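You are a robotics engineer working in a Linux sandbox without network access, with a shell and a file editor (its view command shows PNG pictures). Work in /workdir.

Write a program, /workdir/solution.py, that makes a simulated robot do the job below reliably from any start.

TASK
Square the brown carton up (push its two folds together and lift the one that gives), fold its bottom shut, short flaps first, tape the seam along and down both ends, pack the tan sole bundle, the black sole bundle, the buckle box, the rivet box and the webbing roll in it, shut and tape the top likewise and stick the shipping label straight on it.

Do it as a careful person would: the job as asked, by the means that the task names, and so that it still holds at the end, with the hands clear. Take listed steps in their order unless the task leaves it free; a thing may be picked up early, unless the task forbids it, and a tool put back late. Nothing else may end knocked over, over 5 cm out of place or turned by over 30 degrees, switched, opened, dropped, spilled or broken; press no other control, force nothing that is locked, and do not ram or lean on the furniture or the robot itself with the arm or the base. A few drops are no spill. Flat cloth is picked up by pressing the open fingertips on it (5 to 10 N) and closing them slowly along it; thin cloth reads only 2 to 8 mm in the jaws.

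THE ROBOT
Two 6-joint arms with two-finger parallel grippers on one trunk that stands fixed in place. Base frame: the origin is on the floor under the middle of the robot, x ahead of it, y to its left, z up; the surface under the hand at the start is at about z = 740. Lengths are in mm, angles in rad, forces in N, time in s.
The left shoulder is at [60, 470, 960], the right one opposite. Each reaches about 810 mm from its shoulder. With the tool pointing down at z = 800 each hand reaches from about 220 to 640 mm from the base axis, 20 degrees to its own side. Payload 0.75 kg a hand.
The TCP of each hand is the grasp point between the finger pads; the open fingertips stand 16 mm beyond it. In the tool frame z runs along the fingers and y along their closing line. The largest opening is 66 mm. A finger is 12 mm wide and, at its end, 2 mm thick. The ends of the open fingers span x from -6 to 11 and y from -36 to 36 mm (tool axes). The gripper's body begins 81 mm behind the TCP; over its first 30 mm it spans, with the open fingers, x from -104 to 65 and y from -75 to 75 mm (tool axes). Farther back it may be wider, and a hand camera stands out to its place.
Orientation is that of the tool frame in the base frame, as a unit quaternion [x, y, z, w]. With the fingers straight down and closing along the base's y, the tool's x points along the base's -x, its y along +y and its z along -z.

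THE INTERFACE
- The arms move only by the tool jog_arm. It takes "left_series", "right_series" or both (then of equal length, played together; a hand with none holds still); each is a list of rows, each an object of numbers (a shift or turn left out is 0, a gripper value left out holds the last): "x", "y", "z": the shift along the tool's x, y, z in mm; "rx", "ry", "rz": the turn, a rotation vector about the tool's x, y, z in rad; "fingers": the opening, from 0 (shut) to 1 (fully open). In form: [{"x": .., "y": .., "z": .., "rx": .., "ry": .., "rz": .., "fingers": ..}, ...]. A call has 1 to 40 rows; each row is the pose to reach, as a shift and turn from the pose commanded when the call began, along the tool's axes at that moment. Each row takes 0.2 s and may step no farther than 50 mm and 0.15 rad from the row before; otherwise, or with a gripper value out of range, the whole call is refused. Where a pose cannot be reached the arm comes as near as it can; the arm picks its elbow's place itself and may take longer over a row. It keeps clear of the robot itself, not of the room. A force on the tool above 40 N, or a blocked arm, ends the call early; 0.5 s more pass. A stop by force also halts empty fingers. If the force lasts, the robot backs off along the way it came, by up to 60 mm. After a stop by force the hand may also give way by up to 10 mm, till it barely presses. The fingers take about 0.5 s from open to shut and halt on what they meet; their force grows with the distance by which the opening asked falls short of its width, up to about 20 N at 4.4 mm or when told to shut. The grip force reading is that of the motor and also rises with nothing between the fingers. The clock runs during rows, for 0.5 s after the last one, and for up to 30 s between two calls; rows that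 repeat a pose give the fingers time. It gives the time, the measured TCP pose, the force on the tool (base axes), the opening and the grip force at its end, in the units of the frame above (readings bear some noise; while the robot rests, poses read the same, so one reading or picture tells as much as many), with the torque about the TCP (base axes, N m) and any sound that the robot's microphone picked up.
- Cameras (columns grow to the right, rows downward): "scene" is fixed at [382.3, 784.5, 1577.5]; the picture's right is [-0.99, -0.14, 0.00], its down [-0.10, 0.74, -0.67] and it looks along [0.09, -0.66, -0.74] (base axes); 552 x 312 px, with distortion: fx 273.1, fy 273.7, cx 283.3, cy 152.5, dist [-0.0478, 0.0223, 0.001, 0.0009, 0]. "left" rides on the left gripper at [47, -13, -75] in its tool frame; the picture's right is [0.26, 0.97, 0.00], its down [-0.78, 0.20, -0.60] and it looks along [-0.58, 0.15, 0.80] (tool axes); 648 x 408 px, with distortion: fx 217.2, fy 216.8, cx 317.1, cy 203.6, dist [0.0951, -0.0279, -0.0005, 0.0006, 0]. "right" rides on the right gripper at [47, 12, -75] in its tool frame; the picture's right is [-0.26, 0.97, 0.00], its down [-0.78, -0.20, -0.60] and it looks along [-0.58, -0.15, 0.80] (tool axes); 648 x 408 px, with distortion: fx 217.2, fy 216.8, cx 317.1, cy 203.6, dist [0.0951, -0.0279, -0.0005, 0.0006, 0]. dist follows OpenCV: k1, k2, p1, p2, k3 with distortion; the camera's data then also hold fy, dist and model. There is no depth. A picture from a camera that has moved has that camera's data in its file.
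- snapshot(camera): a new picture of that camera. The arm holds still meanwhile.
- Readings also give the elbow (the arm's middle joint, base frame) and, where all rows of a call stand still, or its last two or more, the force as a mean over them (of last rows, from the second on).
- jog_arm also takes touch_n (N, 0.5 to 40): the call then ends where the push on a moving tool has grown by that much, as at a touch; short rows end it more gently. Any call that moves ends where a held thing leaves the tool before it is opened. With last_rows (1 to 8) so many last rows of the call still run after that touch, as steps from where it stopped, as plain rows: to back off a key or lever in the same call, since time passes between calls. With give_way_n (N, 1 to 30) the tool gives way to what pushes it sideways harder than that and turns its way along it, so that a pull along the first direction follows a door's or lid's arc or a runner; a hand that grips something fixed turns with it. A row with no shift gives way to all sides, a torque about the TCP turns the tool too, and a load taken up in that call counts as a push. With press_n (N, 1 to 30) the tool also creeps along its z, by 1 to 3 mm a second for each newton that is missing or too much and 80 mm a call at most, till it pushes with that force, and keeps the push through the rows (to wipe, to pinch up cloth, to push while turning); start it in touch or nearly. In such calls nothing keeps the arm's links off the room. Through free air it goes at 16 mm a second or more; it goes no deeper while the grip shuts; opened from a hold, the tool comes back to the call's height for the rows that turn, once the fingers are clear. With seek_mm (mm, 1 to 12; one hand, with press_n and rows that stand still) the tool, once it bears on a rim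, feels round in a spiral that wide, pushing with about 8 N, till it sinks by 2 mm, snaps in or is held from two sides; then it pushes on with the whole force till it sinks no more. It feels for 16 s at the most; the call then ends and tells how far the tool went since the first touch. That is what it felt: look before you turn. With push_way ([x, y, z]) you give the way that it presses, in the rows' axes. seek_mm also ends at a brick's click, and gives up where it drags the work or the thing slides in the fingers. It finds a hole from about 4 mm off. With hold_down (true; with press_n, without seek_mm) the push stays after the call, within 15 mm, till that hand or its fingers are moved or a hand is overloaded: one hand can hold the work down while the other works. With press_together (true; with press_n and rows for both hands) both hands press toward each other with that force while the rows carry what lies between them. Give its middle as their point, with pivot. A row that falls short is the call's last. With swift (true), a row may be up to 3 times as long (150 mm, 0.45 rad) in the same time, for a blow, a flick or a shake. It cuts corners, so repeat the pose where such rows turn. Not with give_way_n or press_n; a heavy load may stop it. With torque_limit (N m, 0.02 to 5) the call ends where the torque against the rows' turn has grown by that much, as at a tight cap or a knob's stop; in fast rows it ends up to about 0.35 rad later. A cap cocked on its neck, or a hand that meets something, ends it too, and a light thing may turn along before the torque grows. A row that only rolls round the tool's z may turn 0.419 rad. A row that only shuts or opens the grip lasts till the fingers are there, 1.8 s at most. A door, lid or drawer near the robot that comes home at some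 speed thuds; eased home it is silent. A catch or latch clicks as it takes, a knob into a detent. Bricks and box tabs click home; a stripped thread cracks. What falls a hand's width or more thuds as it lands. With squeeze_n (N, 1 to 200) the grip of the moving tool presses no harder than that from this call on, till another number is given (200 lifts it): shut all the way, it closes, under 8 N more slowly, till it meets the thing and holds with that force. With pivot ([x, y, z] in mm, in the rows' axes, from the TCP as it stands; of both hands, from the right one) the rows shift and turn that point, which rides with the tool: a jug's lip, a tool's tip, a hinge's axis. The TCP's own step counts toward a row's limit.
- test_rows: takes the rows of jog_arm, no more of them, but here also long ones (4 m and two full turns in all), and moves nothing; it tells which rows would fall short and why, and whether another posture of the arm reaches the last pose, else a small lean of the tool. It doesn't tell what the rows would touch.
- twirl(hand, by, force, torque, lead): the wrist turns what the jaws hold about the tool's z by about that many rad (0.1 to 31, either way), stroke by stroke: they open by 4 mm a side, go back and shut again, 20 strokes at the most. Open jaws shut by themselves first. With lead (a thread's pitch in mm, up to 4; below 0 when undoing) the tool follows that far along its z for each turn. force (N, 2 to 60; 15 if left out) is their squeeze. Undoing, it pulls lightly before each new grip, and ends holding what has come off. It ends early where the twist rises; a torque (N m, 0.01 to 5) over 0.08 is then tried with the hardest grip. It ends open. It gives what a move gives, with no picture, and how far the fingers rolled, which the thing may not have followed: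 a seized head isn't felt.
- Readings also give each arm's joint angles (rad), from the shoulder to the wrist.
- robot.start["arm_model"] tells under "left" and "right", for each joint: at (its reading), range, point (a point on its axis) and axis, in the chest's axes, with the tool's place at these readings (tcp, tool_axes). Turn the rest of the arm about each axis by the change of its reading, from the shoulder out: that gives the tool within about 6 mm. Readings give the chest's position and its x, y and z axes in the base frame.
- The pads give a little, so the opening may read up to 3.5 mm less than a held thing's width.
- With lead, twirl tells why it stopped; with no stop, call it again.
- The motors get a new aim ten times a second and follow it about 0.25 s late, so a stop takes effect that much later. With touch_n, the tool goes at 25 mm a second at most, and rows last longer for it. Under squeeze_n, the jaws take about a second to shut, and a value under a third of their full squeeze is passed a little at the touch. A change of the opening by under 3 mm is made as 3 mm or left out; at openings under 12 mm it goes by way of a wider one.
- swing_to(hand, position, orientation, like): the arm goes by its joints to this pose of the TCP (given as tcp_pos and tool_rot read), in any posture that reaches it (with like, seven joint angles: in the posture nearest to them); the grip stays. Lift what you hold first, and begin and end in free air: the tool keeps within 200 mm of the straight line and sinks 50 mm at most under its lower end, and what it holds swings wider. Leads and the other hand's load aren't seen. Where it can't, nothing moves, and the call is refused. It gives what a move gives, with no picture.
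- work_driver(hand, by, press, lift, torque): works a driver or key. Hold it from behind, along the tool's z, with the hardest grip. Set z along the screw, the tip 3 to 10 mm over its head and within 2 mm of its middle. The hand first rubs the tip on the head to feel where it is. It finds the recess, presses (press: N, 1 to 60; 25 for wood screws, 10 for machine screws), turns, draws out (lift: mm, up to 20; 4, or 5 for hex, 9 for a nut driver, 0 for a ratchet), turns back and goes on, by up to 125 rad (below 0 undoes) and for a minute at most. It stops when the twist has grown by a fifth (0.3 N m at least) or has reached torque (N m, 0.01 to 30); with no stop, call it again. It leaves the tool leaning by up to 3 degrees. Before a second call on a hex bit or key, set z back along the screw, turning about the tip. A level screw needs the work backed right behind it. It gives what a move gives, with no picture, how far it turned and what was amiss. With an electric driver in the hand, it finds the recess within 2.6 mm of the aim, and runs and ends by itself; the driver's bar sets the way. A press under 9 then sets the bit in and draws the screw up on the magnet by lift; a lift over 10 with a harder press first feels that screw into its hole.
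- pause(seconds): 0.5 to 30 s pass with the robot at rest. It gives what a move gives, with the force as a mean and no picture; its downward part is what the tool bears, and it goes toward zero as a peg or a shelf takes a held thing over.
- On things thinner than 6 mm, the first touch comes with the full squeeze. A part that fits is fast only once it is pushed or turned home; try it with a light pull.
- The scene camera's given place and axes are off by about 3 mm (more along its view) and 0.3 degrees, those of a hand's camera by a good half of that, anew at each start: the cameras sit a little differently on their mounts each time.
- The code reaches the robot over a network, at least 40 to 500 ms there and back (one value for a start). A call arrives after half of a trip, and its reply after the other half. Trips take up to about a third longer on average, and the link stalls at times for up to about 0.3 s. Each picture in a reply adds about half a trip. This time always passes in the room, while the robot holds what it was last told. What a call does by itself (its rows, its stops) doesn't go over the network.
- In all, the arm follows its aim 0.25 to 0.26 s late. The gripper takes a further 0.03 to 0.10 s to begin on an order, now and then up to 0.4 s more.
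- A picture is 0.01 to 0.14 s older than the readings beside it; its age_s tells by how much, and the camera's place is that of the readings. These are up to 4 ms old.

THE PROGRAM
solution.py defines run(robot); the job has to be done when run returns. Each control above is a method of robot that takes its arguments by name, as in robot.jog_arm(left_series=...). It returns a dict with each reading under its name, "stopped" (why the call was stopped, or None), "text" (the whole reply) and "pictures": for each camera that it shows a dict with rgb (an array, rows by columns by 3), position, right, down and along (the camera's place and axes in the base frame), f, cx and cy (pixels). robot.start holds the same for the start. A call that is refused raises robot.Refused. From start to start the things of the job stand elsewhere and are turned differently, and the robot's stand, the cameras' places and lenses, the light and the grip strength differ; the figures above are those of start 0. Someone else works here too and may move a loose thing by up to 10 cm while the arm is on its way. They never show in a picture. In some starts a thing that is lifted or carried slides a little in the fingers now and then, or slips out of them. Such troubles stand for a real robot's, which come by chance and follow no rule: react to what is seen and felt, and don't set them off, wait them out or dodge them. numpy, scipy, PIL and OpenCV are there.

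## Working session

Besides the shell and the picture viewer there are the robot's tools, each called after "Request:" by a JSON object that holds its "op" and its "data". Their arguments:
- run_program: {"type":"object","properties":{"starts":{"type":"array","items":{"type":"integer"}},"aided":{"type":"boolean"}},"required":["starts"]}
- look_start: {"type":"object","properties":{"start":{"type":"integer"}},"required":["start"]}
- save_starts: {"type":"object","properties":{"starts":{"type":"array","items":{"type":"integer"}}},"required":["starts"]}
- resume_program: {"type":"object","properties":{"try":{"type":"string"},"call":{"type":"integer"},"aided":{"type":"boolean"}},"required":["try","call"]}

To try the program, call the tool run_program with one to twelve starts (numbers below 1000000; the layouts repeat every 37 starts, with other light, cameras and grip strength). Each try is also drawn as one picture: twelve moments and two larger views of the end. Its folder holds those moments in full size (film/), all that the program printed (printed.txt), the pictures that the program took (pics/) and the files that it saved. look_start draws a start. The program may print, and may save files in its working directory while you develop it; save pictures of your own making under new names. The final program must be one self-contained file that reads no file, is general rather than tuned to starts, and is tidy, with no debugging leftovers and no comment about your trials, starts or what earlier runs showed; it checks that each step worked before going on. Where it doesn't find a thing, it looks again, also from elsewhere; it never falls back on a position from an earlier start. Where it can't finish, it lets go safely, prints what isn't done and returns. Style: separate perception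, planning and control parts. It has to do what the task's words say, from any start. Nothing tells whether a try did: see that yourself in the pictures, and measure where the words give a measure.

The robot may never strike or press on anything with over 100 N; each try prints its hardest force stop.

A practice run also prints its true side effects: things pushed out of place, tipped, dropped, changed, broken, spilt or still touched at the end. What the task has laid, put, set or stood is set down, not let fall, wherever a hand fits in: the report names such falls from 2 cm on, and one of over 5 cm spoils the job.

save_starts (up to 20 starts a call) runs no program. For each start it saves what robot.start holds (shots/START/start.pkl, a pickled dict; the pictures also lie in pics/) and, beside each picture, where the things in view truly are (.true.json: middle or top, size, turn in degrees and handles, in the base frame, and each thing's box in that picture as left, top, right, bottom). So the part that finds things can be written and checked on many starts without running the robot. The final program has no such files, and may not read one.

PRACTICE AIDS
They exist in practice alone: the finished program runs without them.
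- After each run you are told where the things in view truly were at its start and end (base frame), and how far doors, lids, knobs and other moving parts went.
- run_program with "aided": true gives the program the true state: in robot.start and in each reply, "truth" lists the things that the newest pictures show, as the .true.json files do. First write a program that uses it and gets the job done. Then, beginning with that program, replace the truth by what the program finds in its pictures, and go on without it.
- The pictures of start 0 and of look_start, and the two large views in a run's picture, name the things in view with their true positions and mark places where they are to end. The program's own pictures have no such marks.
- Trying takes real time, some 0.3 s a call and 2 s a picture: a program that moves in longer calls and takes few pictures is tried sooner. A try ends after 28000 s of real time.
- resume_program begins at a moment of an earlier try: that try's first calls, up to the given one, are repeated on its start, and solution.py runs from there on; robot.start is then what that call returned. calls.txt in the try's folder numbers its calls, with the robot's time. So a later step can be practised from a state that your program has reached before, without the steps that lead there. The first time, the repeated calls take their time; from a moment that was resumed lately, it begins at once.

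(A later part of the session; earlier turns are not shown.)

View /workdir/v/a.png

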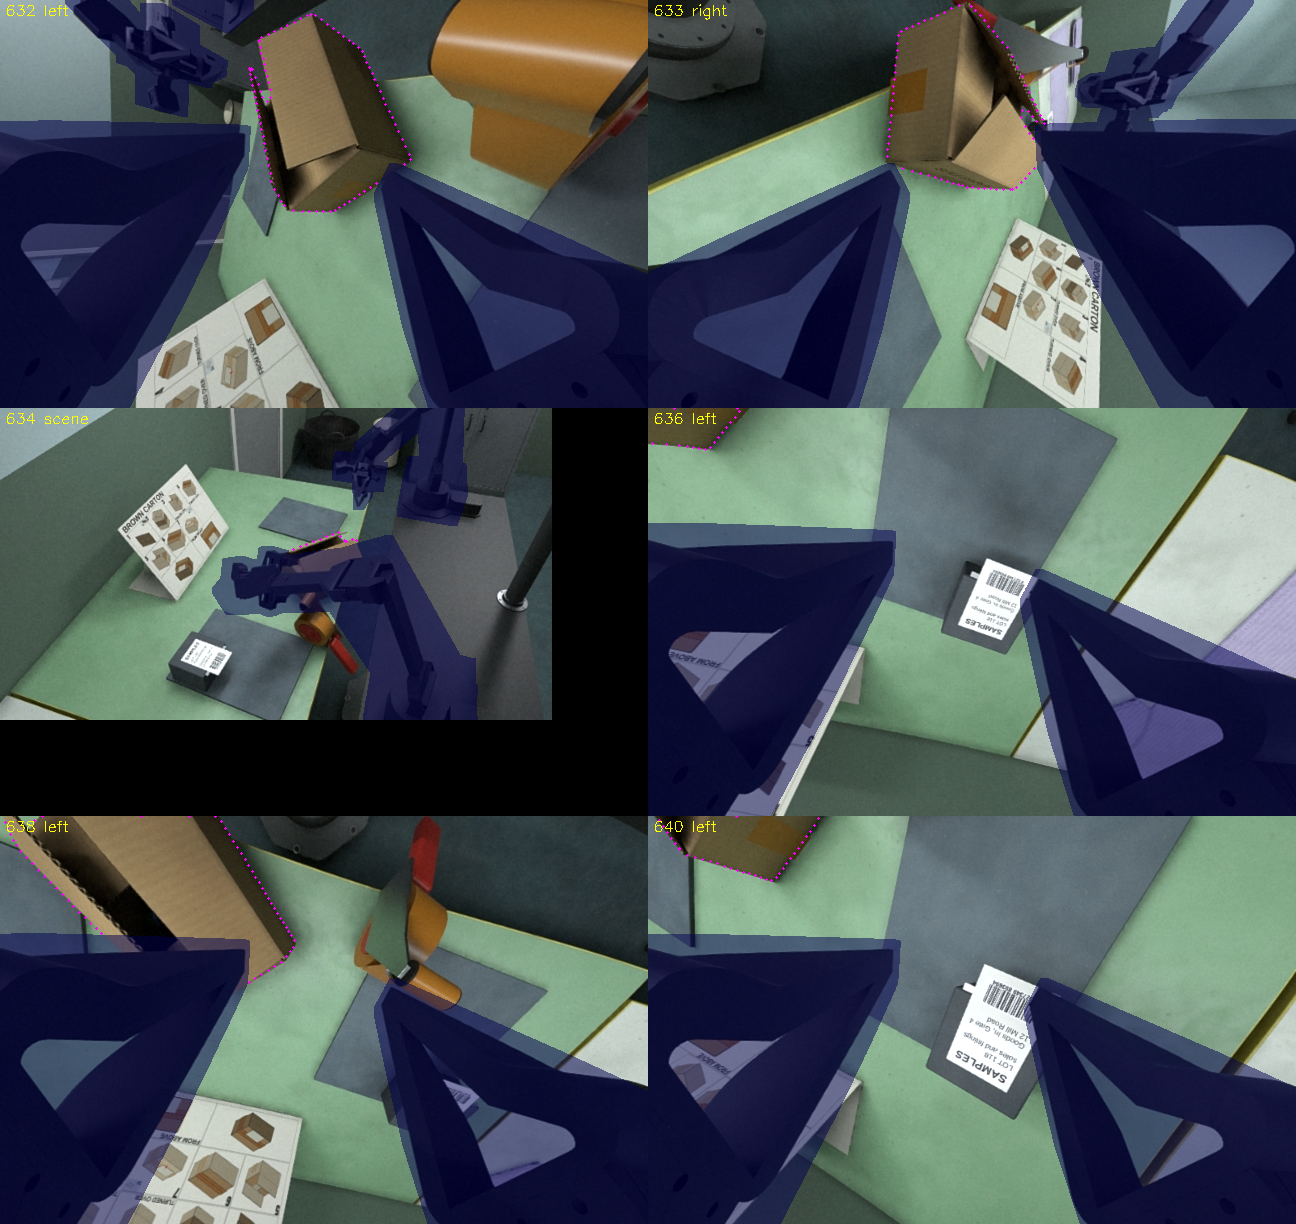

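```bash
cd /workdir && wc src/*.py && cat b.sh && cat lg2.sh && cat exp.py && cat src/dev.py
```

```text
   249   1401  12414 src/control.py
   207   1882  14483 src/dev.py
    94    376   5382 src/dev0.py
   134    918   8542 src/dev_old.py
   859   4683  39918 src/job.py
   201    877   6185 src/kin.py
   803   5340  41332 src/percept.py
   600   4625  31850 src/plan.py
  3147  20102 160106 total
#!/bin/bash
# build dev solution: parts + dev + stdin
cd /workdir; cat > exp.py; cat src/kin.py $(ls src/percept.py src/plan.py 2>/dev/null) src/control.py $(ls src/job.py 2>/dev/null) src/dev.py exp.py > solution.py
#!/bin/bash
# lg2.sh RUN from to [grep -v pattern]
awk -v a=$2 -v b=$3 '$1>=a && $1<=b' runs/$1/log.txt | sed 's/  */ /g' | cut -d' ' -f2,5- | grep -v "${4:-zzzz}" | cut -c1-${W:-210}
AID=False


import pickle, os, sys, time, traceback
from copy import deepcopy
np.set_printoptions(precision=1, suppress=True, linewidth=250)
RESUME, MOCK, AID, UNTIL, main = None, False, False, 99, None
T0 = time.time()
def log(*a):
    line = f'{spy.n:4d} {spy.t:4.0f}s {(time.time() - T0) / 60:4.1f}m ' + ' '.join(map(str, a))
    if MOCK == 2: print(line)
    open('log.txt', 'a').write(line + '\n')
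def say(*a):
    log(*a)
    if MOCK != 2: print(spy.n, *a)
class Spy:
    """dev proxy: counts calls, logs replies and state"""
    def __init__(s, robot):
        s.r = robot; s.Refused = robot.Refused; s.start = robot.start; s.n = 0; s.t = 0; s.truth = {}; s.log = []; s.rig = None; s.now = {}; s.tag = ''; s.shear = 2.0; s.inhand = {}
    def see(s, r, name):
        s.now = {t['name']: t for t in r.get('truth', [])}; s.t = r.get('t', s.t)
        held = [{'gun': 'red tape gun', 'label': 'shipping label'}.get(a.holds, a.holds) for a in s.rig.arms.values()] if s.rig else []
        for n, t in s.now.items():
            if n in s.truth and n not in held and not n.startswith('brown') and 'centre' in t and not (s.rig.bench and n in s.rig.bench.packed):
                d = np.subtract(t['centre'], s.truth[n]['centre'])
                if np.linalg.norm(d) > 4: log('   MOVED', n, d, t['centre'], t['yaw'], t['tilt'])
        for h, a in s.rig.arms.items() if s.rig and 'left_joint angles' in r else ():
            t = s.now.get({'gun': 'red tape gun'}.get(a.holds, a.holds))
            if not a.holds: s.inhand.pop(h, None)
            elif t:
                U = inv(forward(h, np.delete(r[h + '_joint angles'], 2) + a.offset)); p = place(U, t['centre'])
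                if h not in s.inhand or np.linalg.norm(p - s.inhand[h]) > 5 and not a.push.any(): log('   INHAND', a.holds, (p - place(a.held, (-141, 50, 0) if a.holds == 'gun' else (0, 0, GOODS[a.holds][2] / 2))).round(), 'tilt', t['tilt'], 'w', r[h + '_grip_width']); s.inhand[h] = p
        s.truth.update(s.now)
        if MOCK: return
        pics = r.get('pictures', {})
        for c, p in pics.items(): cv2.imwrite(f'p{s.n:03d}_{c}.png', np.ascontiguousarray(p['rgb'][:, :, ::-1]))
        e = {k: v for k, v in r.items() if k != 'pictures'}
        e['cams'] = {c: {k: v for k, v in p.items() if k != 'rgb'} for c, p in pics.items()}
        s.log.append(dict(n=s.n, name=name, tag=s.tag, reply=e, state=state() if s.rig and (pics or name != 'snapshot') else None))
        extra = [l for l in r.get('text', '').split('\n') if not l.startswith(('t:', 'left_', 'right_', 'chest', 'left joints', 'right joints', 'taken'))]
        extra = [l for l in extra if l and not (l.startswith('stops so far') and not r['stopped'])]
        if extra and name != 'start': log('   !!', ' / '.join(extra)[:230])
    def __getattr__(s, name):
        def call(**kw):
            r = getattr(s.r, name)(**kw); s.n += 1; s.see(r, name); return r
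        return call
def plain(c): return (type(c).__name__, c.x, c.y, c.yaw, c.shear, c.legs, dict(c.flaps))
def unplain(p): return globals()[p[0]](*p[1:])
def state():
    b = g.bench and dict(g.bench.__dict__, views=None, seen_at=None, carton=plain(g.bench.carton), last_seen=plain(g.bench.last_seen))
    return deepcopy(dict(bench=b, arms={h: a.__dict__ for h, a in g.arms.items()}, eyes={k: v for k, v in g.eyes.__dict__.items() if k != 'arms'}, stands=STANDS))
def restore(g, st):
    for h, d in st['arms'].items(): g.arms[h].__dict__.update(deepcopy(d))
    g.eyes.__dict__.update(st['eyes']); STANDS.update(st['stands'])
    if st['bench']:
        g.bench = object.__new__(Bench); g.bench.taken = {}; g.bench.__dict__.update(deepcopy(st['bench']), carton=unplain(st['bench']['carton']), last_seen=unplain(st['bench']['last_seen']))
def mark(name):
    if not MOCK: pickle.dump(dict(n=spy.n, state=state(), truth=spy.truth, step=spy.step), open(f'mark_{name}.pkl', 'wb')); pickle.dump(spy.log, open('log.pkl', 'wb'))
def show(*sides, tag=''):
    log(tag, *[f'{h[0]} tip{tip_of(a.pose).round().astype(int)} lag{a.lag.round().astype(int)} F{a.force.round().astype(int)} w{a.width:.0f}' for h in sides for a in [g.arms[h]]])
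def ang(T=None):
    for n, t in (spy.now if T is None else T).items():
        if n.endswith(('left wall', 'right wall')): return t['now']
        if n.endswith('back wall'): return 180 - t['now']
    return -1
def tcarton(T=None):
    """true carton frame from truth entries"""
    T = spy.now if T is None else T
    a = ang(T)
    if a < 0: a = spy.shear
    spy.shear = a
    fl = {(n.split()[3], n.split()[2]): t['now'] for n, t in T.items() if n.endswith('flap')}
    pl = carton_plates(a, fl); A, B, U, V = [], [], [], []
    ys = dict(front=(0, 1, 0), left=(0, -cos(a), sin(a)), back=(0, -1, 0), right=(0, cos(a), -sin(a)))
    for n, t in T.items():
        w = n.split()
        if n == 'brown carton': A.append(pl['front'].mean(0)); B.append(t['centre'])
        elif n.endswith('wall') and w[0] == 'brown': A.append(pl[w[2]].mean(0)); B.append(t['centre']); U.append((-1, 0, 0)); V.append(t['axis'])
        elif n.endswith('flap'): A.append(pl[w[3], w[2]].mean(0)); B.append(t['centre']); U.append(vec(*ys[w[2]]) * (1 if w[3] == 'bottom' else -1)); V.append(t['axis'])
    if len(A) < 2: return None
    A, B = np.array(A), np.array(B, float)
    M = (B - B.mean(0)).T @ (A - A.mean(0)) + 3000 * np.array(V).T @ np.array(U)
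    u, _, vt = np.linalg.svd(M); Rm = u @ np.diag([1, 1, np.linalg.det(u @ vt)]) @ vt
    return frame(Rm, B.mean(0) - Rm @ A.mean(0))
def tbox(T=None):
    """carton from truth"""
    C = tcarton(T)
    if C is None: return None
    a = spy.shear; m = place(C, tube_middle(a)); up = 'bottom' if C[2, 0] < 0 else 'top'
    if abs(C[2, 0]) < 0.7: c = Tube(*C[:2, 3], heading(C), a); c.tilt = np.degrees(np.arccos(min(1, C[2, 2]))); c.up = C[2, 3] - 740; return c
    fl = {n.split()[2]: t['now'] for n, t in spy.truth.items() if n.endswith(up + ' flap')}
    yaw = np.degrees(np.arctan2(C[1, 1], C[0, 1])); fl = {**dict.fromkeys(WALLS, 0.0), **fl}
    if up == 'top': fl = dict(fl, front=fl['back'], back=fl['front']); a = 180 - a
    if abs(wrap(yaw - 70)) > 90: yaw = wrap(yaw + 180); fl = dict(front=fl['back'], back=fl['front'], left=fl['right'], right=fl['left'])
    c = Carton(m[0], m[1], yaw, a, up == 'bottom', fl); c.tilt = np.degrees(np.arccos(min(1, abs(C[2, 0])))); c.up = m[2] - c.middle[2]; return c
def tell(c):
    if c is None: return '-'
    return (f"{'T' if isinstance(c, Tube) else 'L' if c.legs else 'U'} {c.x:.0f},{c.y:.0f} h{c.yaw:.1f} sh{c.shear:.0f} " + ('' if isinstance(c, Tube) else ' '.join(f'{k[0]}{c.flaps[k]:.0f}' for k in WALLS))
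            + (f' tilt{c.tilt:.0f} up{c.up:.0f}' if hasattr(c, 'tilt') and (c.tilt > 1.5 or abs(c.up) > 2) else ''))
def tthing(n, T=None):
    t = (spy.truth if T is None else T).get({'gun': 'red tape gun', 'label': 'shipping label'}.get(n, n))
    if t is None: return None
    if n == 'gun': return level(*t['centre'][:2], t['yaw'], 778) @ shift(141, -50, 0)
    return level(*t['centre'][:2], t['yaw'] + 90, t['centre'][2] - (GOODS[n][2] / 2 if n in GOODS else 0))
def off(n, A):
    B = tthing(n)
    if A is None or B is None: return 'none' if A is None else f'{A[:3, 3].round()} {heading(A):.0f}'
    at = (-141, 50, 0) if n == 'gun' else (0, 0, 0)
    return np.r_[place(A, at) - place(B, at), 0 if 'roll' in n else wrap(heading(A) - heading(B), 180)].round().astype(int).tolist()
def pg():
    """believed and true roller place in the rim frame"""
    L, b = g.arms['left'], g.bench.carton
    U = L.pose @ L.held; t = spy.now.get('red tape gun'); B = inv(b.rim) @ U
    s = f'   roller {B[:3,3].round()} lean {np.degrees(np.arctan2(-B[0,0],-B[2,0])):.0f} lag{(inv(b.rim)[:3,:3]@(U[:3,3]-(L.goal@L.held)[:3,3])).round()} F{(inv(b.rim)[:3,:3]@L.force).round()} w{L.width:.1f}'
    c = tbox()
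    if t and c:
        c0, h = (place(inv(c.rim), p) for p in (t['centre'], t['handles'][0])); d = h - c0; l = np.degrees(np.arctan2(d[0], d[2]) - np.arctan2(18, 93))
        s += f" TRUE {(c0-gun_at(0,0,l)[:3,:3]@(-141,50,0)).round()} lean {l:.0f} {tell(c)}"
    log(s)
def wrapped(name, before=None, after=None, owner=None):
    f = getattr(owner, name) if owner else globals()[name]
    def w(*a, **k):
        if before: before(*a, **k)
        r = f(*a, **k)
        if after:
            r2 = after(r, *a, **k); r = r if r2 is None else r2
        return r
    setattr(owner, name, w) if owner else globals().__setitem__(name, w)
def instrument():
    for n in ('shift_flat open_tube stand_carton bend fold_short_flap fold_long_flaps flip pick_up put_back put_in peel_label lay_label wipe_label recover look_for').split():
        def before(rig, *a, n=n, **k):
            spy.tag = n; mark(f'{spy.n}'); log('>', n, *[x if isinstance(x, (str, tuple)) else tell(x) for x in a if isinstance(x, (str, tuple, Carton))])
        wrapped(n, before, lambda r, *a, **k: None if MOCK else log('  done', tell(tbox())))
    wrapped('plan_flip', None, lambda r, b, c, goal: log('   flip to', tell(goal), r[1], f'{r[2]:.2f}'))
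    wrapped('choose_hand', None, lambda r, o, poses, obst, w, what: log('   grip', r[0], r[1][1][:3, 2].round(2), r[1][1][:3, 3].round(), r[1][1][:3, 0].round(1), f'ease {ease(r[0], poses(r[1]), obst, w):.2f}'))
    wrapped('choose', None, lambda r, *a, **k: log('   lean', r) if k.get('what') == 'bend the tube' else None)
    wrapped('plan_long_flaps', None, lambda r, *a: log('   longs', r[0], [(round(np.degrees(np.arcsin(abs(G[0][1, 2])))), *G[1:3]) for G in r[1].values()], r[2]))
    for n in ('choose_both',):
        wrapped(n, None, lambda r, *a, **k: log('   chose', str(r if isinstance(r, dict) else r[0])[:110]) if 'array' not in str(r if isinstance(r, dict) else r[0]) else None)
    if MOCK: return
    def found(r, views, expected):
        t = tbox(); log(f'  SEEN {tell(r[0])} ({r[1]:.2f}) TRUE {tell(t)}')
        if t and AID:
            c = r[0]; e = [np.hypot(c.x - t.x, c.y - t.y) / 8, abs(wrap(c.yaw - t.yaw)) / 4, abs(c.shear - t.shear) / 8] + [abs(c.flaps[k] - t.flaps[k]) / 8 for k in LONG] + [(c.flaps[k] > 50) != (t.flaps[k] > 50) for k in SHORT]
            if max(e) >= 1 or r[1] <= 0.55 or type(c) != type(t) or c.legs != t.legs: say('AIDED carton'); return t, 1.0
    wrapped('find_carton', None, found)
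    def refined(r, views, n, T, *a):
        log('  refine', n, off(n, r), 'from', off(n, T))
    wrapped('refine', None, refined)
    wrapped('lies_in', None, lambda r, v, c, n: log('   in', n, r, (spy.truth[n]['centre'], spy.truth[n]['tilt']) if n in spy.truth else ''))
    wrapped('card_share', None, lambda r, view, c: log(f'   share {view.camera} {r:.2f}', tell(tbox()) if view.camera == 'scene' else ''))
    wrapped('tape_contrasts', None, lambda r, *a: log('   tape', ' '.join(f'{v:.1f}' for v in r)))
    wrapped('roll', None, lambda *a, **k: pg(), Taping)
    wrapped('grip', None, lambda r, rig, *a, **k: show(*[h for h in SIDE if h in k], tag='   grip'), Rig)
    wrapped('wait', None, lambda r, rig, *a: show(*SIDE, tag='   held ' + tell(tbox())), Rig)
    wrapped('lifting_way', None, lambda r, b, n, T, G: log('   turn', round(heading(r[8] @ inv(G) @ ry(-56)) - heading(T))) if n == 'gun' else None)
    def ingun(r, views, T):
        t = spy.now.get('red tape gun'); s = ''
        if t: c, h = place(inv(T), t['centre']), place(inv(T), t['handles'][0]); s = f'TRUE {c[0] + 141:.0f} {c[2] + (c[2] - h[2]) * 141 / 93:.0f}'
        log('   gun', None if r is None else (inv(T) @ r)[:3, 3].round(), s)
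    wrapped('gun_in_hand', None, ingun)
    def calibrated(r, rig, *a):
        t = tbox(spy.truth); F = r['flat'] @ shift(y=80)
        log('  cal', *[f'{n[:5]}{off(n, T)}' for n, T in r.items() if n in BELONGS['left'] + BELONGS['right']], f'flat {F[:2,3]} {heading(F):.1f} TRUE {tell(t)} edge {r["edge"][0,3]:.0f}')
    wrapped('calibrate', None, calibrated, Rig)
def run(robot):
    global g, spy
    spy = Spy(robot); g = Rig(spy); spy.step = 0; spy.see(robot.start, 'start'); spy.rig = g; instrument()
    if RESUME:
        m = pickle.load(open(f'/workdir/runs/{RESUME[0]}/mark_{RESUME[1]}.pkl', 'rb'))
        restore(g, m['state']); spy.n, spy.step, spy.truth = m['n'], m['step'], dict(m['truth'], **({} if MOCK else spy.truth))
        if 'left_joint angles' not in g.reply: g.reply = dict(g.reply, t=-1)
    if MOCK: robot.adopt(g)
    try:
        if main: return main()
        for spy.step in range(spy.step, min(UNTIL, len(STEPS))):
            what, step = STEPS[spy.step]; log('==', spy.step, what); mark(f's{spy.step}')
            def logged(rig):
                try: step(rig)
                except Trouble as e:
                    log('TROUBLE', e, [f.name for f in traceback.extract_tb(sys.exc_info()[2]) if f.name not in ('w', 'logged', 'expect')]); print(spy.n, end=' '); raise
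            if not carry_out(g, logged, 1 if MOCK else 4): say('GAVE UP', what); break
        else: say('finished')
        if g.bench and UNTIL > 20: carry_out(g, clear_hands)
    except Trouble as e: say('TROUBLE', e)
    finally:
        log('end'); mark('end')
def why(side, poses, obstacles, width, tips=0):
    for k, T in enumerate(poses):
        f = inverse(side, T); st = np.linalg.norm(T[:3, 3] - HAND * T[:3, 2] - shoulder(side))
        boxes = obstacles[k] if isinstance(obstacles[0], list) else obstacles; P = hand_points(T, width, tips)
        gs = [gap(P, [b]) for b in boxes]; j = int(np.argmin(gs)); i = int(np.argmin([gap(p[None], [boxes[j]]) for p in P]))
        print(f'  {side[0]}{k} st{st:.0f}', np.degrees(f[0]).round() if f else None, f'gap {gs[j]:.0f} box{j}', boxes[j].mean(0).round(), 'hand pt', place(inv(T), P[i]).round())
def explain():
    """print why the options of the last failed choice fail"""
    f = best_of; fails = []
    def w(side, options, poses_of, obstacles, width, tips=0.0):
        r = f(side, options, poses_of, obstacles, width, tips)
        if r[0] is None:
            o = max(options, key=lambda o: ease(side, poses_of(o), obstacles, width, tips, -9))
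            fails.append((spy.n, ease(side, poses_of(o), obstacles, width, tips, -9), str(o)[:60].replace('\n', ''), side, poses_of(o), obstacles, width, tips))
        return r
    globals()['best_of'] = w
    def tell_why(*a):
        for side in SIDE:
            last = [x for x in fails if x[0] == fails[-1][0] and x[3] == side]
            if last: x = max(last, key=lambda x: x[1]); print(' option', x[2]); why(*x[3:])
    wrapped('recover', tell_why)
```

```bash
cd /workdir && sed -n 1,420p src/job.py
```

```text
# ======================================================================
# Looking
# ======================================================================

SURVEY = [(380, 400, 1060, 0, 0, 0), (400, 110, 950, 20, -90, -30), (500, 110, 890, 20, -30, -30), (400, 110, 890, 0, -120, 90),
          (350, 230, 890, 40, 0, 0), (500, 350, 950, 40, -30, 120), (350, 350, 890, 40, -150, 30)]
FROM_ABOVE = [(330, 80, 180), (260, 70, 90), (330, 72, 0), (400, 75, 270)]
FROM_THE_SIDES = [{'left': (380, 35, 85), 'right': (380, 30, 110)}, dict.fromkeys(SIDE, (450, 60, 130))]


def look_from(rig, side, target, distance, elevation, azimuth):
    arm = rig.arms[side]
    obstacles = rig.bench.obstacles() + rig.arms[OTHER[side]].boxes()
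    rig.travel(side, lookout(side, target, distance, elevation, azimuth, obstacles, arm.load), None if arm.holds else 66)


def survey(rig):
    """Calibrate the arms and cameras on what lies on the table, and note where it lies."""
    views = []
    for left, right in zip(range(7), (0, 4, 5, 6, 1, 2, 3)):
        rig.move(leaning('left', *SURVEY[left]), leaning('right', *SURVEY[right]), free=True, fingers=66)
        views += [rig.look(camera) for camera in ('left', 'right', 'scene')[:2 if left % 3 else 3]]
    rig.eyes.find_rolls(views)
    rig.calibrate(views, search_table(views), (24, 18, 12, 8, 5, 3))
    found = rig.calibrate(views, search_table(views), (12, 8, 5, 3))
    rig.bench = Bench(found)
    for side, board in rig.bench.boards.items():
        steep = []
        for way, ahead in zip(FROM_ABOVE, (0, 70)):
            look_from(rig, side, board[:3, 3] + (ahead, 0, 50), *way)
            steep.append(rig.look(side))
        found.update(search_things(steep, BELONGS[side], rig.bench, board[:3, 3]))
        views += steep
    found['flat'] = right_way_round(views, found['flat'])
    rig.bench = Bench(rig.calibrate(views, found, (8, 5, 3, 3)))
    for name in BELONGS['left'] + BELONGS['right']:
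        if name not in rig.bench.places:
            look_for(rig, name)


def look_for(rig, name):
    """Search for a thing from above its board, and then from above the table between the boards."""
    bench = rig.bench
    side = 'left' if name in BELONGS['left'] else 'right'
    board, between_boards = bench.boards[side][:3, 3], vec(bench.carton.x, bench.carton.y + 170 * SIDE[side], TABLE_Z)
    for middle, way in [(middle, way) for way in FROM_ABOVE for middle in (board, between_boards)]:
        with suppress(Trouble):
            look_from(rig, side, middle + vec(0, 0, 50), *way)
            found = search_things([rig.look(side)], [name], bench, middle)
            if found:
                return bench.places.update(found)
    raise Trouble(f'the {name} is not to be seen')


def home_in(rig, side, name, choose_grip, opening):
    """Bring a hand down to just above a thing, watching that thing on the way; returns the chosen cant and grip."""
    bench = rig.bench
    for heights in ((105, 45), (105, 45), (105, 65), (105,)):
        if name not in bench.places:
            look_for(rig, name)
        aimed, taking = bench.places[name], choose_grip()
        expect(taking is not None, f'the hand has no room to take the {name}')
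        grip = taking[0] @ taking[1]
        rig.travel(side, shift(z=105) @ aimed @ grip, opening)
        for height in heights:
            rig.go(side, shift(z=height) @ bench.places[name] @ grip, speed=100, free=True)
            seen = refine([rig.look(side)], name, bench.places.pop(name))
            if seen is None:
                break
            bench.places[name] = bench.grounded(name, seen)
            if np.linalg.norm((seen - aimed)[:3, 3]) > 15:
                break
        else:
            return taking
    raise Trouble(f'the {name} does not stay where it was seen')


def carton_views(rig, *sides):
    """Pictures from some hands and the fixed camera, with what the hands hold blanked."""
    held = [place(arm.pose, box) for arm in rig.arms.values() for box in arm.load]
    return [rig.look(camera).without(held) for camera in (*sides, 'scene')]


def inspect(rig):
    """Look at the carton from three sides, unless that was the last thing done; notes and returns how it stands."""
    bench = rig.bench
    if bench.seen_at == rig.reply['t']:
        return bench.carton
    for ways in FROM_THE_SIDES:
        for side, way in ways.items():
            look_from(rig, side, bench.carton.middle, *way)
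        views = carton_views(rig, *SIDE)
        for expected in dict.fromkeys((bench.carton, bench.last_seen)):
            carton, agreement = find_carton([view.without(bench.things(*bench.packed)) for view in views], expected)
            if agreement > 0.58:
                bench.carton = bench.last_seen = carton
                bench.views, bench.seen_at = views, rig.reply['t']
                return carton
    raise Trouble('the carton is not to be made out')


def confirm(rig, *sides):
    """Make sure from close by that the carton is still where it was seen."""
    for view in carton_views(rig, *sides):
        expect(card_share(view.without(rig.bench.things()), rig.bench.carton) > 0.6, 'the carton has moved')


# ======================================================================
# Handling
# ======================================================================

NO_PUSH = dict.fromkeys(SIDE, (0, 0, 0))


def make_way(rig, side, T):
    """Take a hand away if it is near where the other one is to go."""
    if gap(np.concatenate([hand_points(T, 66), hand_points(T @ shift(z=-55), 66)]), rig.arms[side].boxes()) < 30:
        rig.travel(side, home(side))


def approach(rig, poses, width):
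    """Bring both hands, one after the other, to poses in free air beside the carton."""
    make_way(rig, 'right', poses['left'])
    for side in SIDE:
        rig.travel(side, poses[side], width)
    rig.settle(*SIDE)
    confirm(rig, *SIDE)


def pinch(rig, side, T, opening=30.0):
    """Go to a flap and shut the fingers on it."""
    rig.travel(side, T @ shift(z=-52), opening)
    rig.settle(side)
    confirm(rig, side)
    rig.go(side, T, speed=80, free=True)
    rig.grip(**{side: 0})
    expect(1.2 < rig.arms[side].width < 6, f'the {side} hand has missed the flap')


def release(rig, *sides, opening=18.0, back=50.0):
    """Open the fingers and draw them back."""
    rig.set_down = {}
    rig.grip(**dict.fromkeys(sides, opening))
    rig.move(**{side: rig.arms[side].goal @ shift(z=-back) for side in sides}, speed=100, push=NO_PUSH)


def shift_flat(rig, goal, force=6.0):
    """Take the flat carton between the hands by two opposite edges and slide it to another place."""
    bench = rig.bench
    way, lifted = sliding_way(bench, goal)
    holds = ((-90, 25), (90, -25)) if lifted else [(turn, along) for turn in (0, -90, 90, 180) for along in (0, -35, 35, -75, -110)]
    shares = [{side: [(side, *hold, lean) for lean in (0, 20, -20, 35, -35)] for side in SIDE} for hold in holds]
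    hands = choose_both(shares, lambda option: [edge_hook(option[0], stage, *option[1:]) for stage in way],
                        [bench.obstacles('carton')] * len(way), dict.fromkeys(SIDE, 66), 10, 'shift the carton')

    def both(stages, off=0.0, up=0.0):
        return {side: [shift(z=up) @ edge_hook(side, stage, *hands[side][1:], off) for stage in stages] for side in SIDE}

    def pushes(stage):
        return {side: place(rz(stage.yaw + hands[side][1]), (0, -SIDE[side] * force, 0)) for side in SIDE}

    def at(stage, off, up):
        return {side: poses[0] for side, poses in both([stage], off, up).items()}

    approach(rig, at(way[0], 10, 40), 66)
    rig.move(**at(way[0], 10, 16), speed=80, free=True)
    rig.rehearse(at(way[0], 12, 3), at(way[0], 5, 0))
    rig.move(**at(way[0], -1, 0), speed=15)
    rig.move(**at(way[0], -1, 0), push=pushes(way[0]))
    for stage in way:
        bench.carton, rig.set_down = stage, at(stage, -1, 0)
        rig.move(**at(stage, -1, 48 * lifted), speed=60, push=pushes(stage))
        expect(np.linalg.norm(rig.arms['left'].lag + rig.arms['right'].lag) < 24, 'the flat carton has caught on something')
    rig.set_down = {}
    rig.move(**at(goal, -1, 0), speed=30)
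    rig.move(**at(goal, 7, 0), speed=40, push=NO_PUSH)
    rig.move(**at(goal, 8, 40))


def open_tube(rig):
    """Push the two folds together, lift the right one, and bend the tube far past square so that it stays open."""
    tube, left, right = rig.bench.carton, rig.arms['left'], rig.arms['right']
    slide, shear = np.clip((tube.y + 170) / 138, 0.5, 1), max(tube.shear, 2)
    C = tube.frame @ shift(y=slide * WIDTH * (1 - cos(shear)))

    def hooks(back_off, up=0.0):
        return {side: shift(z=up) @ T for side, T in zip(SIDE, opening_stage(C, shear, heights, slide, back_off))}

    def span():
        return np.linalg.norm(place(left.pose, (0, 33, TIP)) - place(right.pose, (0, -33, TIP)))

    def follow(angles, forces, speed, rows=2):
        for angle, force in zip(angles, forces):
            if angle >= shear:
                L, R, way = opening_stage(C, angle, heights, slide)
                rig.move(L, R, speed=speed, rows=rows, push={'left': -force * way * (1, 1, 0), 'right': force * way})

    wide = np.clip(hook_room(rig.bench, tube), 7, 13)
    for heights in ((2, 8.5), (1.5, 10), (1, 7), (3, 8.5)):
        approach(rig, hooks(wide, 40), 66)
        rig.move(**hooks(wide, 16), speed=80, free=True)
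        rig.rehearse(hooks(wide, 3), hooks(5))
        rig.move(**hooks(-1.5), speed=12)
        follow((shear,), (8,), 10, rows=5)
        before = span()
        if abs(before - np.hypot(LENGTH + WIDTH * cos(shear), WIDTH * sin(shear))) < 8:
            follow((4, 6, 10, 13, 16, 23, 30), (12, 16, 18, 18, 17, 16, 15), 40)
            if shear > 15 or before - 25 < span() < before - 3:
                break
            follow((16, 10, shear), (12, 10, 4), 40)
        rig.move(**{side: [hooks(5)[side], hooks(wide, 40)[side]] for side in SIDE}, speed=40, push=NO_PUSH)
    else:
        raise Trouble('neither fold gives')
    follow((45, 60, 72, 82), (15, 14, 12, 10), 60)
    C = C @ shift(y=9 - slide * WIDTH * (1 - cos(82)))
    lean = choose('right', range(0, 31, 6), lambda lean: [notch(C, angle, lean) for angle in (96, 115, 134)], [], 66,
                  what='bend the tube')

    def lean_on(angle, down, across, **other_hand):
        pushes = {'right': place(rz(tube.yaw), (0, across, -down)), **dict.fromkeys(other_hand, (0, 0, 0))}
        rig.move(right=notch(C, angle, lean), **other_hand, speed=50, rows=3, push=pushes)

    lean_on(88, 20, 7)
    lean_on(96, 20, 6, left=shift(*place(rz(tube.yaw), (0, 12, 4))) @ left.goal @ shift(z=-25))
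    rig.bench.carton = Tube(*C[:2, 3], tube.yaw, 96)
    rig.travel('left', home('left'))
    rig.bench.carton = rig.bench.carton.changed(shear=56)
    for stage in ((106, 16, 4), (118, 12, 3), (134, 11, 2)):
        lean_on(*stage)
    rig.wait(5)
    for stage in ((115, 8, 1), (95, 6, 1), (75, 4, 1), (60, 2, 0), (48, 0, 0)):
        lean_on(*stage)
    rig.go('right', [shift(y=-10, z=up) @ right.goal for up in (15, 90)], free=True)


def stand_carton(rig, spot):
    """Take the empty carton by a long flap and stand it where another one stands; a lying tube opens further as it hangs."""
    bench, carton = rig.bench, rig.bench.carton
    lying = isinstance(carton, Tube)
    hanging = carton.changed(shear=max(carton.shear, 80)) if lying else carton
    goal = spot.changed(carton.flaps, shear=hanging.shear)

    def way(option):
        name, grip, swerve = option
        about = shift(*place(inv(hanging.crease(name)), hanging.middle))
        start, end = (stage.crease(name) @ about for stage in (carton, goal))
        high = shift(z=930 - start[2, 3] if lying else 15) @ start, shift(z=45 if lying else 15) @ end
        stages = [turned(between(*high, share, 0), swerve * sin(180 * share)) for share in np.linspace(0, 1, 16 if lying else 4)]
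        return [on_flap(carton, name, ry(-9 * lying) @ grip)] + [T @ inv(about) @ ry(carton.flaps[name]) @ grip
                                                                 for T in stages + [shift(z=8) @ end, shift(z=-2) @ end]]

    def checked(option):
        poses = way(option)
        return [poses[0] @ shift(z=-52), *poses, poses[-1] @ shift(z=-50)]

    def grips(side):
        return [(name, grip, SIDE[side] * (tilt - 15) * lying) for tilt in (25, 35, 15, 45, 55) for name in (('back',) if lying else LONG)
                for along in ((45, 15, -15, -45) if lying else (0,)) for grip in flap_grips(carton, name, side, along * SIDE[side], 44, (tilt,))]

    obstacles = [bench.obstacles()] * 2 + [bench.obstacles('carton')] * 19
    side, option = choose_hand({side: grips(side) for side in ('right', 'left')}, checked, obstacles, 54, 'take the carton')
    poses = way(option)
    rig.travel(OTHER[side], home(OTHER[side]))
    pinch(rig, side, poses[0], 54 if lying else 40)
    rig.set_down = {side: poses[1::-1]}
    rig.go(side, poses[1:-2], speed=120, free=True)
    rig.set_down, bench.carton = {side: poses[-2:]}, goal
    expect(rig.arms[side].width > 1.2, 'the carton has slipped from the fingers')
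    rig.go(side, poses[-2], speed=50)
    rig.go(side, poses[-1], speed=25)
    release(rig, side, opening=30)


def bend(rig, angles, rest, force, alongs=(0,), width=0.0):
    """Push the long flaps, one with each hand, to some angles in turn; they are expected to come to rest at `rest`."""
    carton = rig.bench.carton
    strokes = list(zip([carton.flaps] + [dict.fromkeys(LONG, angle) for angle in angles], angles))

    def stroke(start, end, shares):
        way = np.sign(end - start['front'])
        return [(carton.changed({name: start[name] + k * (end - start[name]) for name in LONG}), way) for k in shares]

    def pose(stage, option, off=0.0):
        (bent, way), (name, along, pointing) = stage, option
        along += place(inv(carton.crease(name)), carton.middle)[1]
        return pressing(bent, name, bent.flaps[name], pointing, way, along, off=off, width=width)

    def both(stages, off=0.0):
        return {side: [pose(stage, hands[side], off)[0] for stage in stages] for side in SIDE}

    checked = [stage for start, end in strokes for stage in stroke(start, end, (0, 0.5, 1))]
    shares = [{side: [(name, along, T) for T in (astride() if width else pointings((15, 30, 45)))] for side, name in zip(SIDE, order)}
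              for along in alongs for order in (LONG, LONG[::-1])]
    hands = choose_both(shares, lambda option: [pose(stage, option, 14)[0] for stage in checked],
                        [rig.bench.obstacles('carton') + bent.solids() for bent, _ in checked],
                        dict.fromkeys(SIDE, width), what='bend the flaps')
    approach(rig, {side: pose(checked[0], hands[side], 14)[0] for side in SIDE}, width)
    for start, end in strokes:
        stages = stroke(start, end, np.linspace(0, 1, 5))
        rig.move(**both(stages[:1]), speed=40, push=NO_PUSH)
        rig.move(**both(stages[1:]), speed=60, push={side: force * pose(stages[-1], hands[side])[1] for side in SIDE})
        rig.wait(2.5)
    rig.bench.carton = carton.changed(dict.fromkeys(LONG, rest))
    back = [(bent, stages[0][1]) for bent, _ in stroke(dict.fromkeys(LONG, end), rest, (0.5, 1))]
    rig.move(**both(back, 10), speed=90, push=NO_PUSH)


def fold_short_flap(rig, name):
    """Bend a short flap well in while the other hand steadies the carton by its front flap."""
    bench, carton, holder = rig.bench, rig.bench.carton, OTHER[name]
    grip = choose(holder, [on_flap(carton, 'front', G) for G in flap_grips(carton, 'front', holder, 60, 50, (35, 50))],
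                  lambda T: [T @ shift(z=-55), T], bench.obstacles(), 30, what='hold the front flap')
    near, start = towards_end(carton, name, 'front'), carton.flaps[name]
    strokes = [(np.maximum(angles, start), force) for angles, force in (((start, 15, 30), 4), ((50, 70), 6), ((90, 110, 128), 10))]

    def pose(option, angle, off=0.0):
        """While the push is still sideways it is given high up and close to the front wall, or it would shear the tube."""
        tilt, roll = option
        pointing = rx(roll) @ ry(SIDE[name] * tilt) @ tool((0, 0, 0), (0, 0, -1), (0, -1, 0))
        along, radius = np.interp(angle, (50, 100), (56, 32)), np.interp(angle, (50, 90), (64, 52))
        return pressing(carton, name, angle, pointing, 1, near * along, radius, off)

    pointing = choose(name, [(tilt, roll) for tilt in (15, 30, 45) for roll in (18, 12)],
                      lambda option: [pose(option, angle)[0] for angles, _ in strokes for angle in angles],
                      bench.obstacles(name) + hand_boxes(grip, 0), 0, what='fold its short flap')
    make_way(rig, name, grip)
    pinch(rig, holder, grip)
    rig.travel(name, pose(pointing, start, 20)[0], 0)
    rig.settle(name)
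    for angles, force in strokes:
        rig.go(name, [pose(pointing, angle)[0] for angle in angles], speed=60, push={name: force * pose(pointing, angles[-1])[1]})
    rig.wait(2.5)
    rig.go(name, [pose(pointing, angle, off)[0] for angle, off in ((105, 0), (80, 0), (70, 15))], speed=90, push=NO_PUSH)
    release(rig, holder)
    bench.carton = carton.changed({name: 73.0}, shear=88.0)


def fold_long_flaps(rig, goal):
    """Hold the short flaps down, fold the long ones over them, and take the carton by them to another place."""
    bench, carton = rig.bench, rig.bench.carton
    way = [carried(carton, goal, share) for share in np.linspace(0, 1, 7)[1:]]
    first, grips, wedging = plan_long_flaps(bench, way)
    second, angles = OTHER[first], {side: grips[side][1] for side in SIDE}

    def rolled(side, angle=None, stage=carton, lift=0.0):
        return shift(z=lift) @ on_flap(stage, LONG_FLAP[side], grips[side][0], angle)

    def roll(side, start, end, stage=carton):
        rig.go(side, [rolled(side, angle, stage) for angle in np.linspace(start, end, int(abs(end - start) / 15) + 2)[1:]], speed=60)

    make_way(rig, second, rolled(first))
    pinch(rig, first, rolled(first))
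    over = min(45, angles[first])
    if wedging:
        rig.travel(second, wedge(carton, *wedging, 60), 56)
        rig.go(second, wedge(carton, *wedging, 32), free=True)
        rig.settle(second)
        rig.go(second, wedge(carton, *wedging, -18), speed=40)
        roll(first, carton.flaps[LONG_FLAP[first]], over)
        rig.go(second, wedge(carton, *wedging, 70), speed=100, fingers=40)
    roll(first, over, angles[first])
    bench.carton = carton.changed({LONG_FLAP[first]: angles[first], 'left': 85, 'right': 85})
    pinch(rig, second, rolled(second), 44)
    roll(second, carton.flaps[LONG_FLAP[second]], angles[second])
    rig.set_down = {side: rolled(side, angles[side]) for side in SIDE}
    rig.move(**{side: rolled(side, angles[side], lift=10) for side in SIDE}, speed=40,
             push=dict.fromkeys(SIDE, (0, 0, 0.5 if carton.legs else 3.0)))
    rig.move(**{side: [rolled(side, angles[side], stage, 10) for stage in way] for side in SIDE}, speed=100)
    rig.set_down, bench.carton = {}, goal.changed({'front': 37, 'back': 37, 'left': 85, 'right': 85})
    rig.move(**{side: rolled(side, angles[side], goal) for side in SIDE}, speed=40, push=NO_PUSH)
    halfway = max(40, angles[second])
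    roll(second, angles[second], halfway, goal)
    for side, angle in ((first, angles[first]), (second, halfway)):
        furthest, letting_go = grips[side][2:]
        roll(side, angle, furthest, goal)
        rig.wait(2)
        roll(side, furthest, letting_go, goal)
        release(rig, side, opening=22, back=40)


def flip(rig, goals, force=8.0):
    """Take the carton between the hands by two opposite corners, roll it half a turn and stand it on its taped bottom."""
    bench, carton = rig.bench, rig.bench.carton
    plans = []
    for goal in goals:
        plans.append((goal, *plan_flip(bench, carton, goal)))
        if plans[-1][-1] > 0.35:
            break
    goal, stages, hands, comfort = max(plans, key=lambda plan: plan[-1])
    expect(comfort > 0, 'the hands have no room to turn the carton over')
    start, end = stages[0][0], stages[-1][0]

    def both(stages, off=0.0):
        return {side: [flipping(carton, stage, hands[side], off) for stage in stages] for side in SIDE}

    def pushes(stage):
        return {side: -SIDE[side] * force * stage[0][:3, 0] + vec(0, 0, 0.6) for side in SIDE}

    approach(rig, {side: poses[0] for side, poses in both(stages[:1], 30).items()}, 66)
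    rig.move(**both(stages[:1]), speed=40)
    rig.move(**both(stages[:1]), push=pushes(stages[0]))
    expect(abs((rig.arms['left'].lag - rig.arms['right'].lag) @ start[:3, 0]) < 18, 'the hands have missed the corners')
    for k in (2, 4, 6, 8):
        rig.set_down = both(stages[k - 1::-1] if k < 6 else stages[k - 1:])
        bench.carton = carton if k < 6 else goal
        rig.move(**both(stages[k - 1:k + 1]), speed=100, push=pushes(stages[k]))
    rig.set_down = both(stages[-1:])
    rig.move(**both([(shift(z=12) @ end, 180)]), speed=80)
    rig.set_down = {}
    rig.move(**both([(shift(z=-2) @ end, 180)]), speed=25)
    rig.move(**both(stages[-1:], 30), speed=60, push=NO_PUSH)


def pick_up(rig, side, name, choose_grip, opening, squeeze):
    bench, arm = rig.bench, rig.arms[side]
    cant, grip = home_in(rig, side, name, choose_grip, opening)
    origin = bench.taken.get(name, bench.places[name])
    (T, *way_up), way_back = ([lying @ cant @ grip, *lifting_way(bench, name, lying @ cant, grip)] for lying in (bench.places[name], origin))
```

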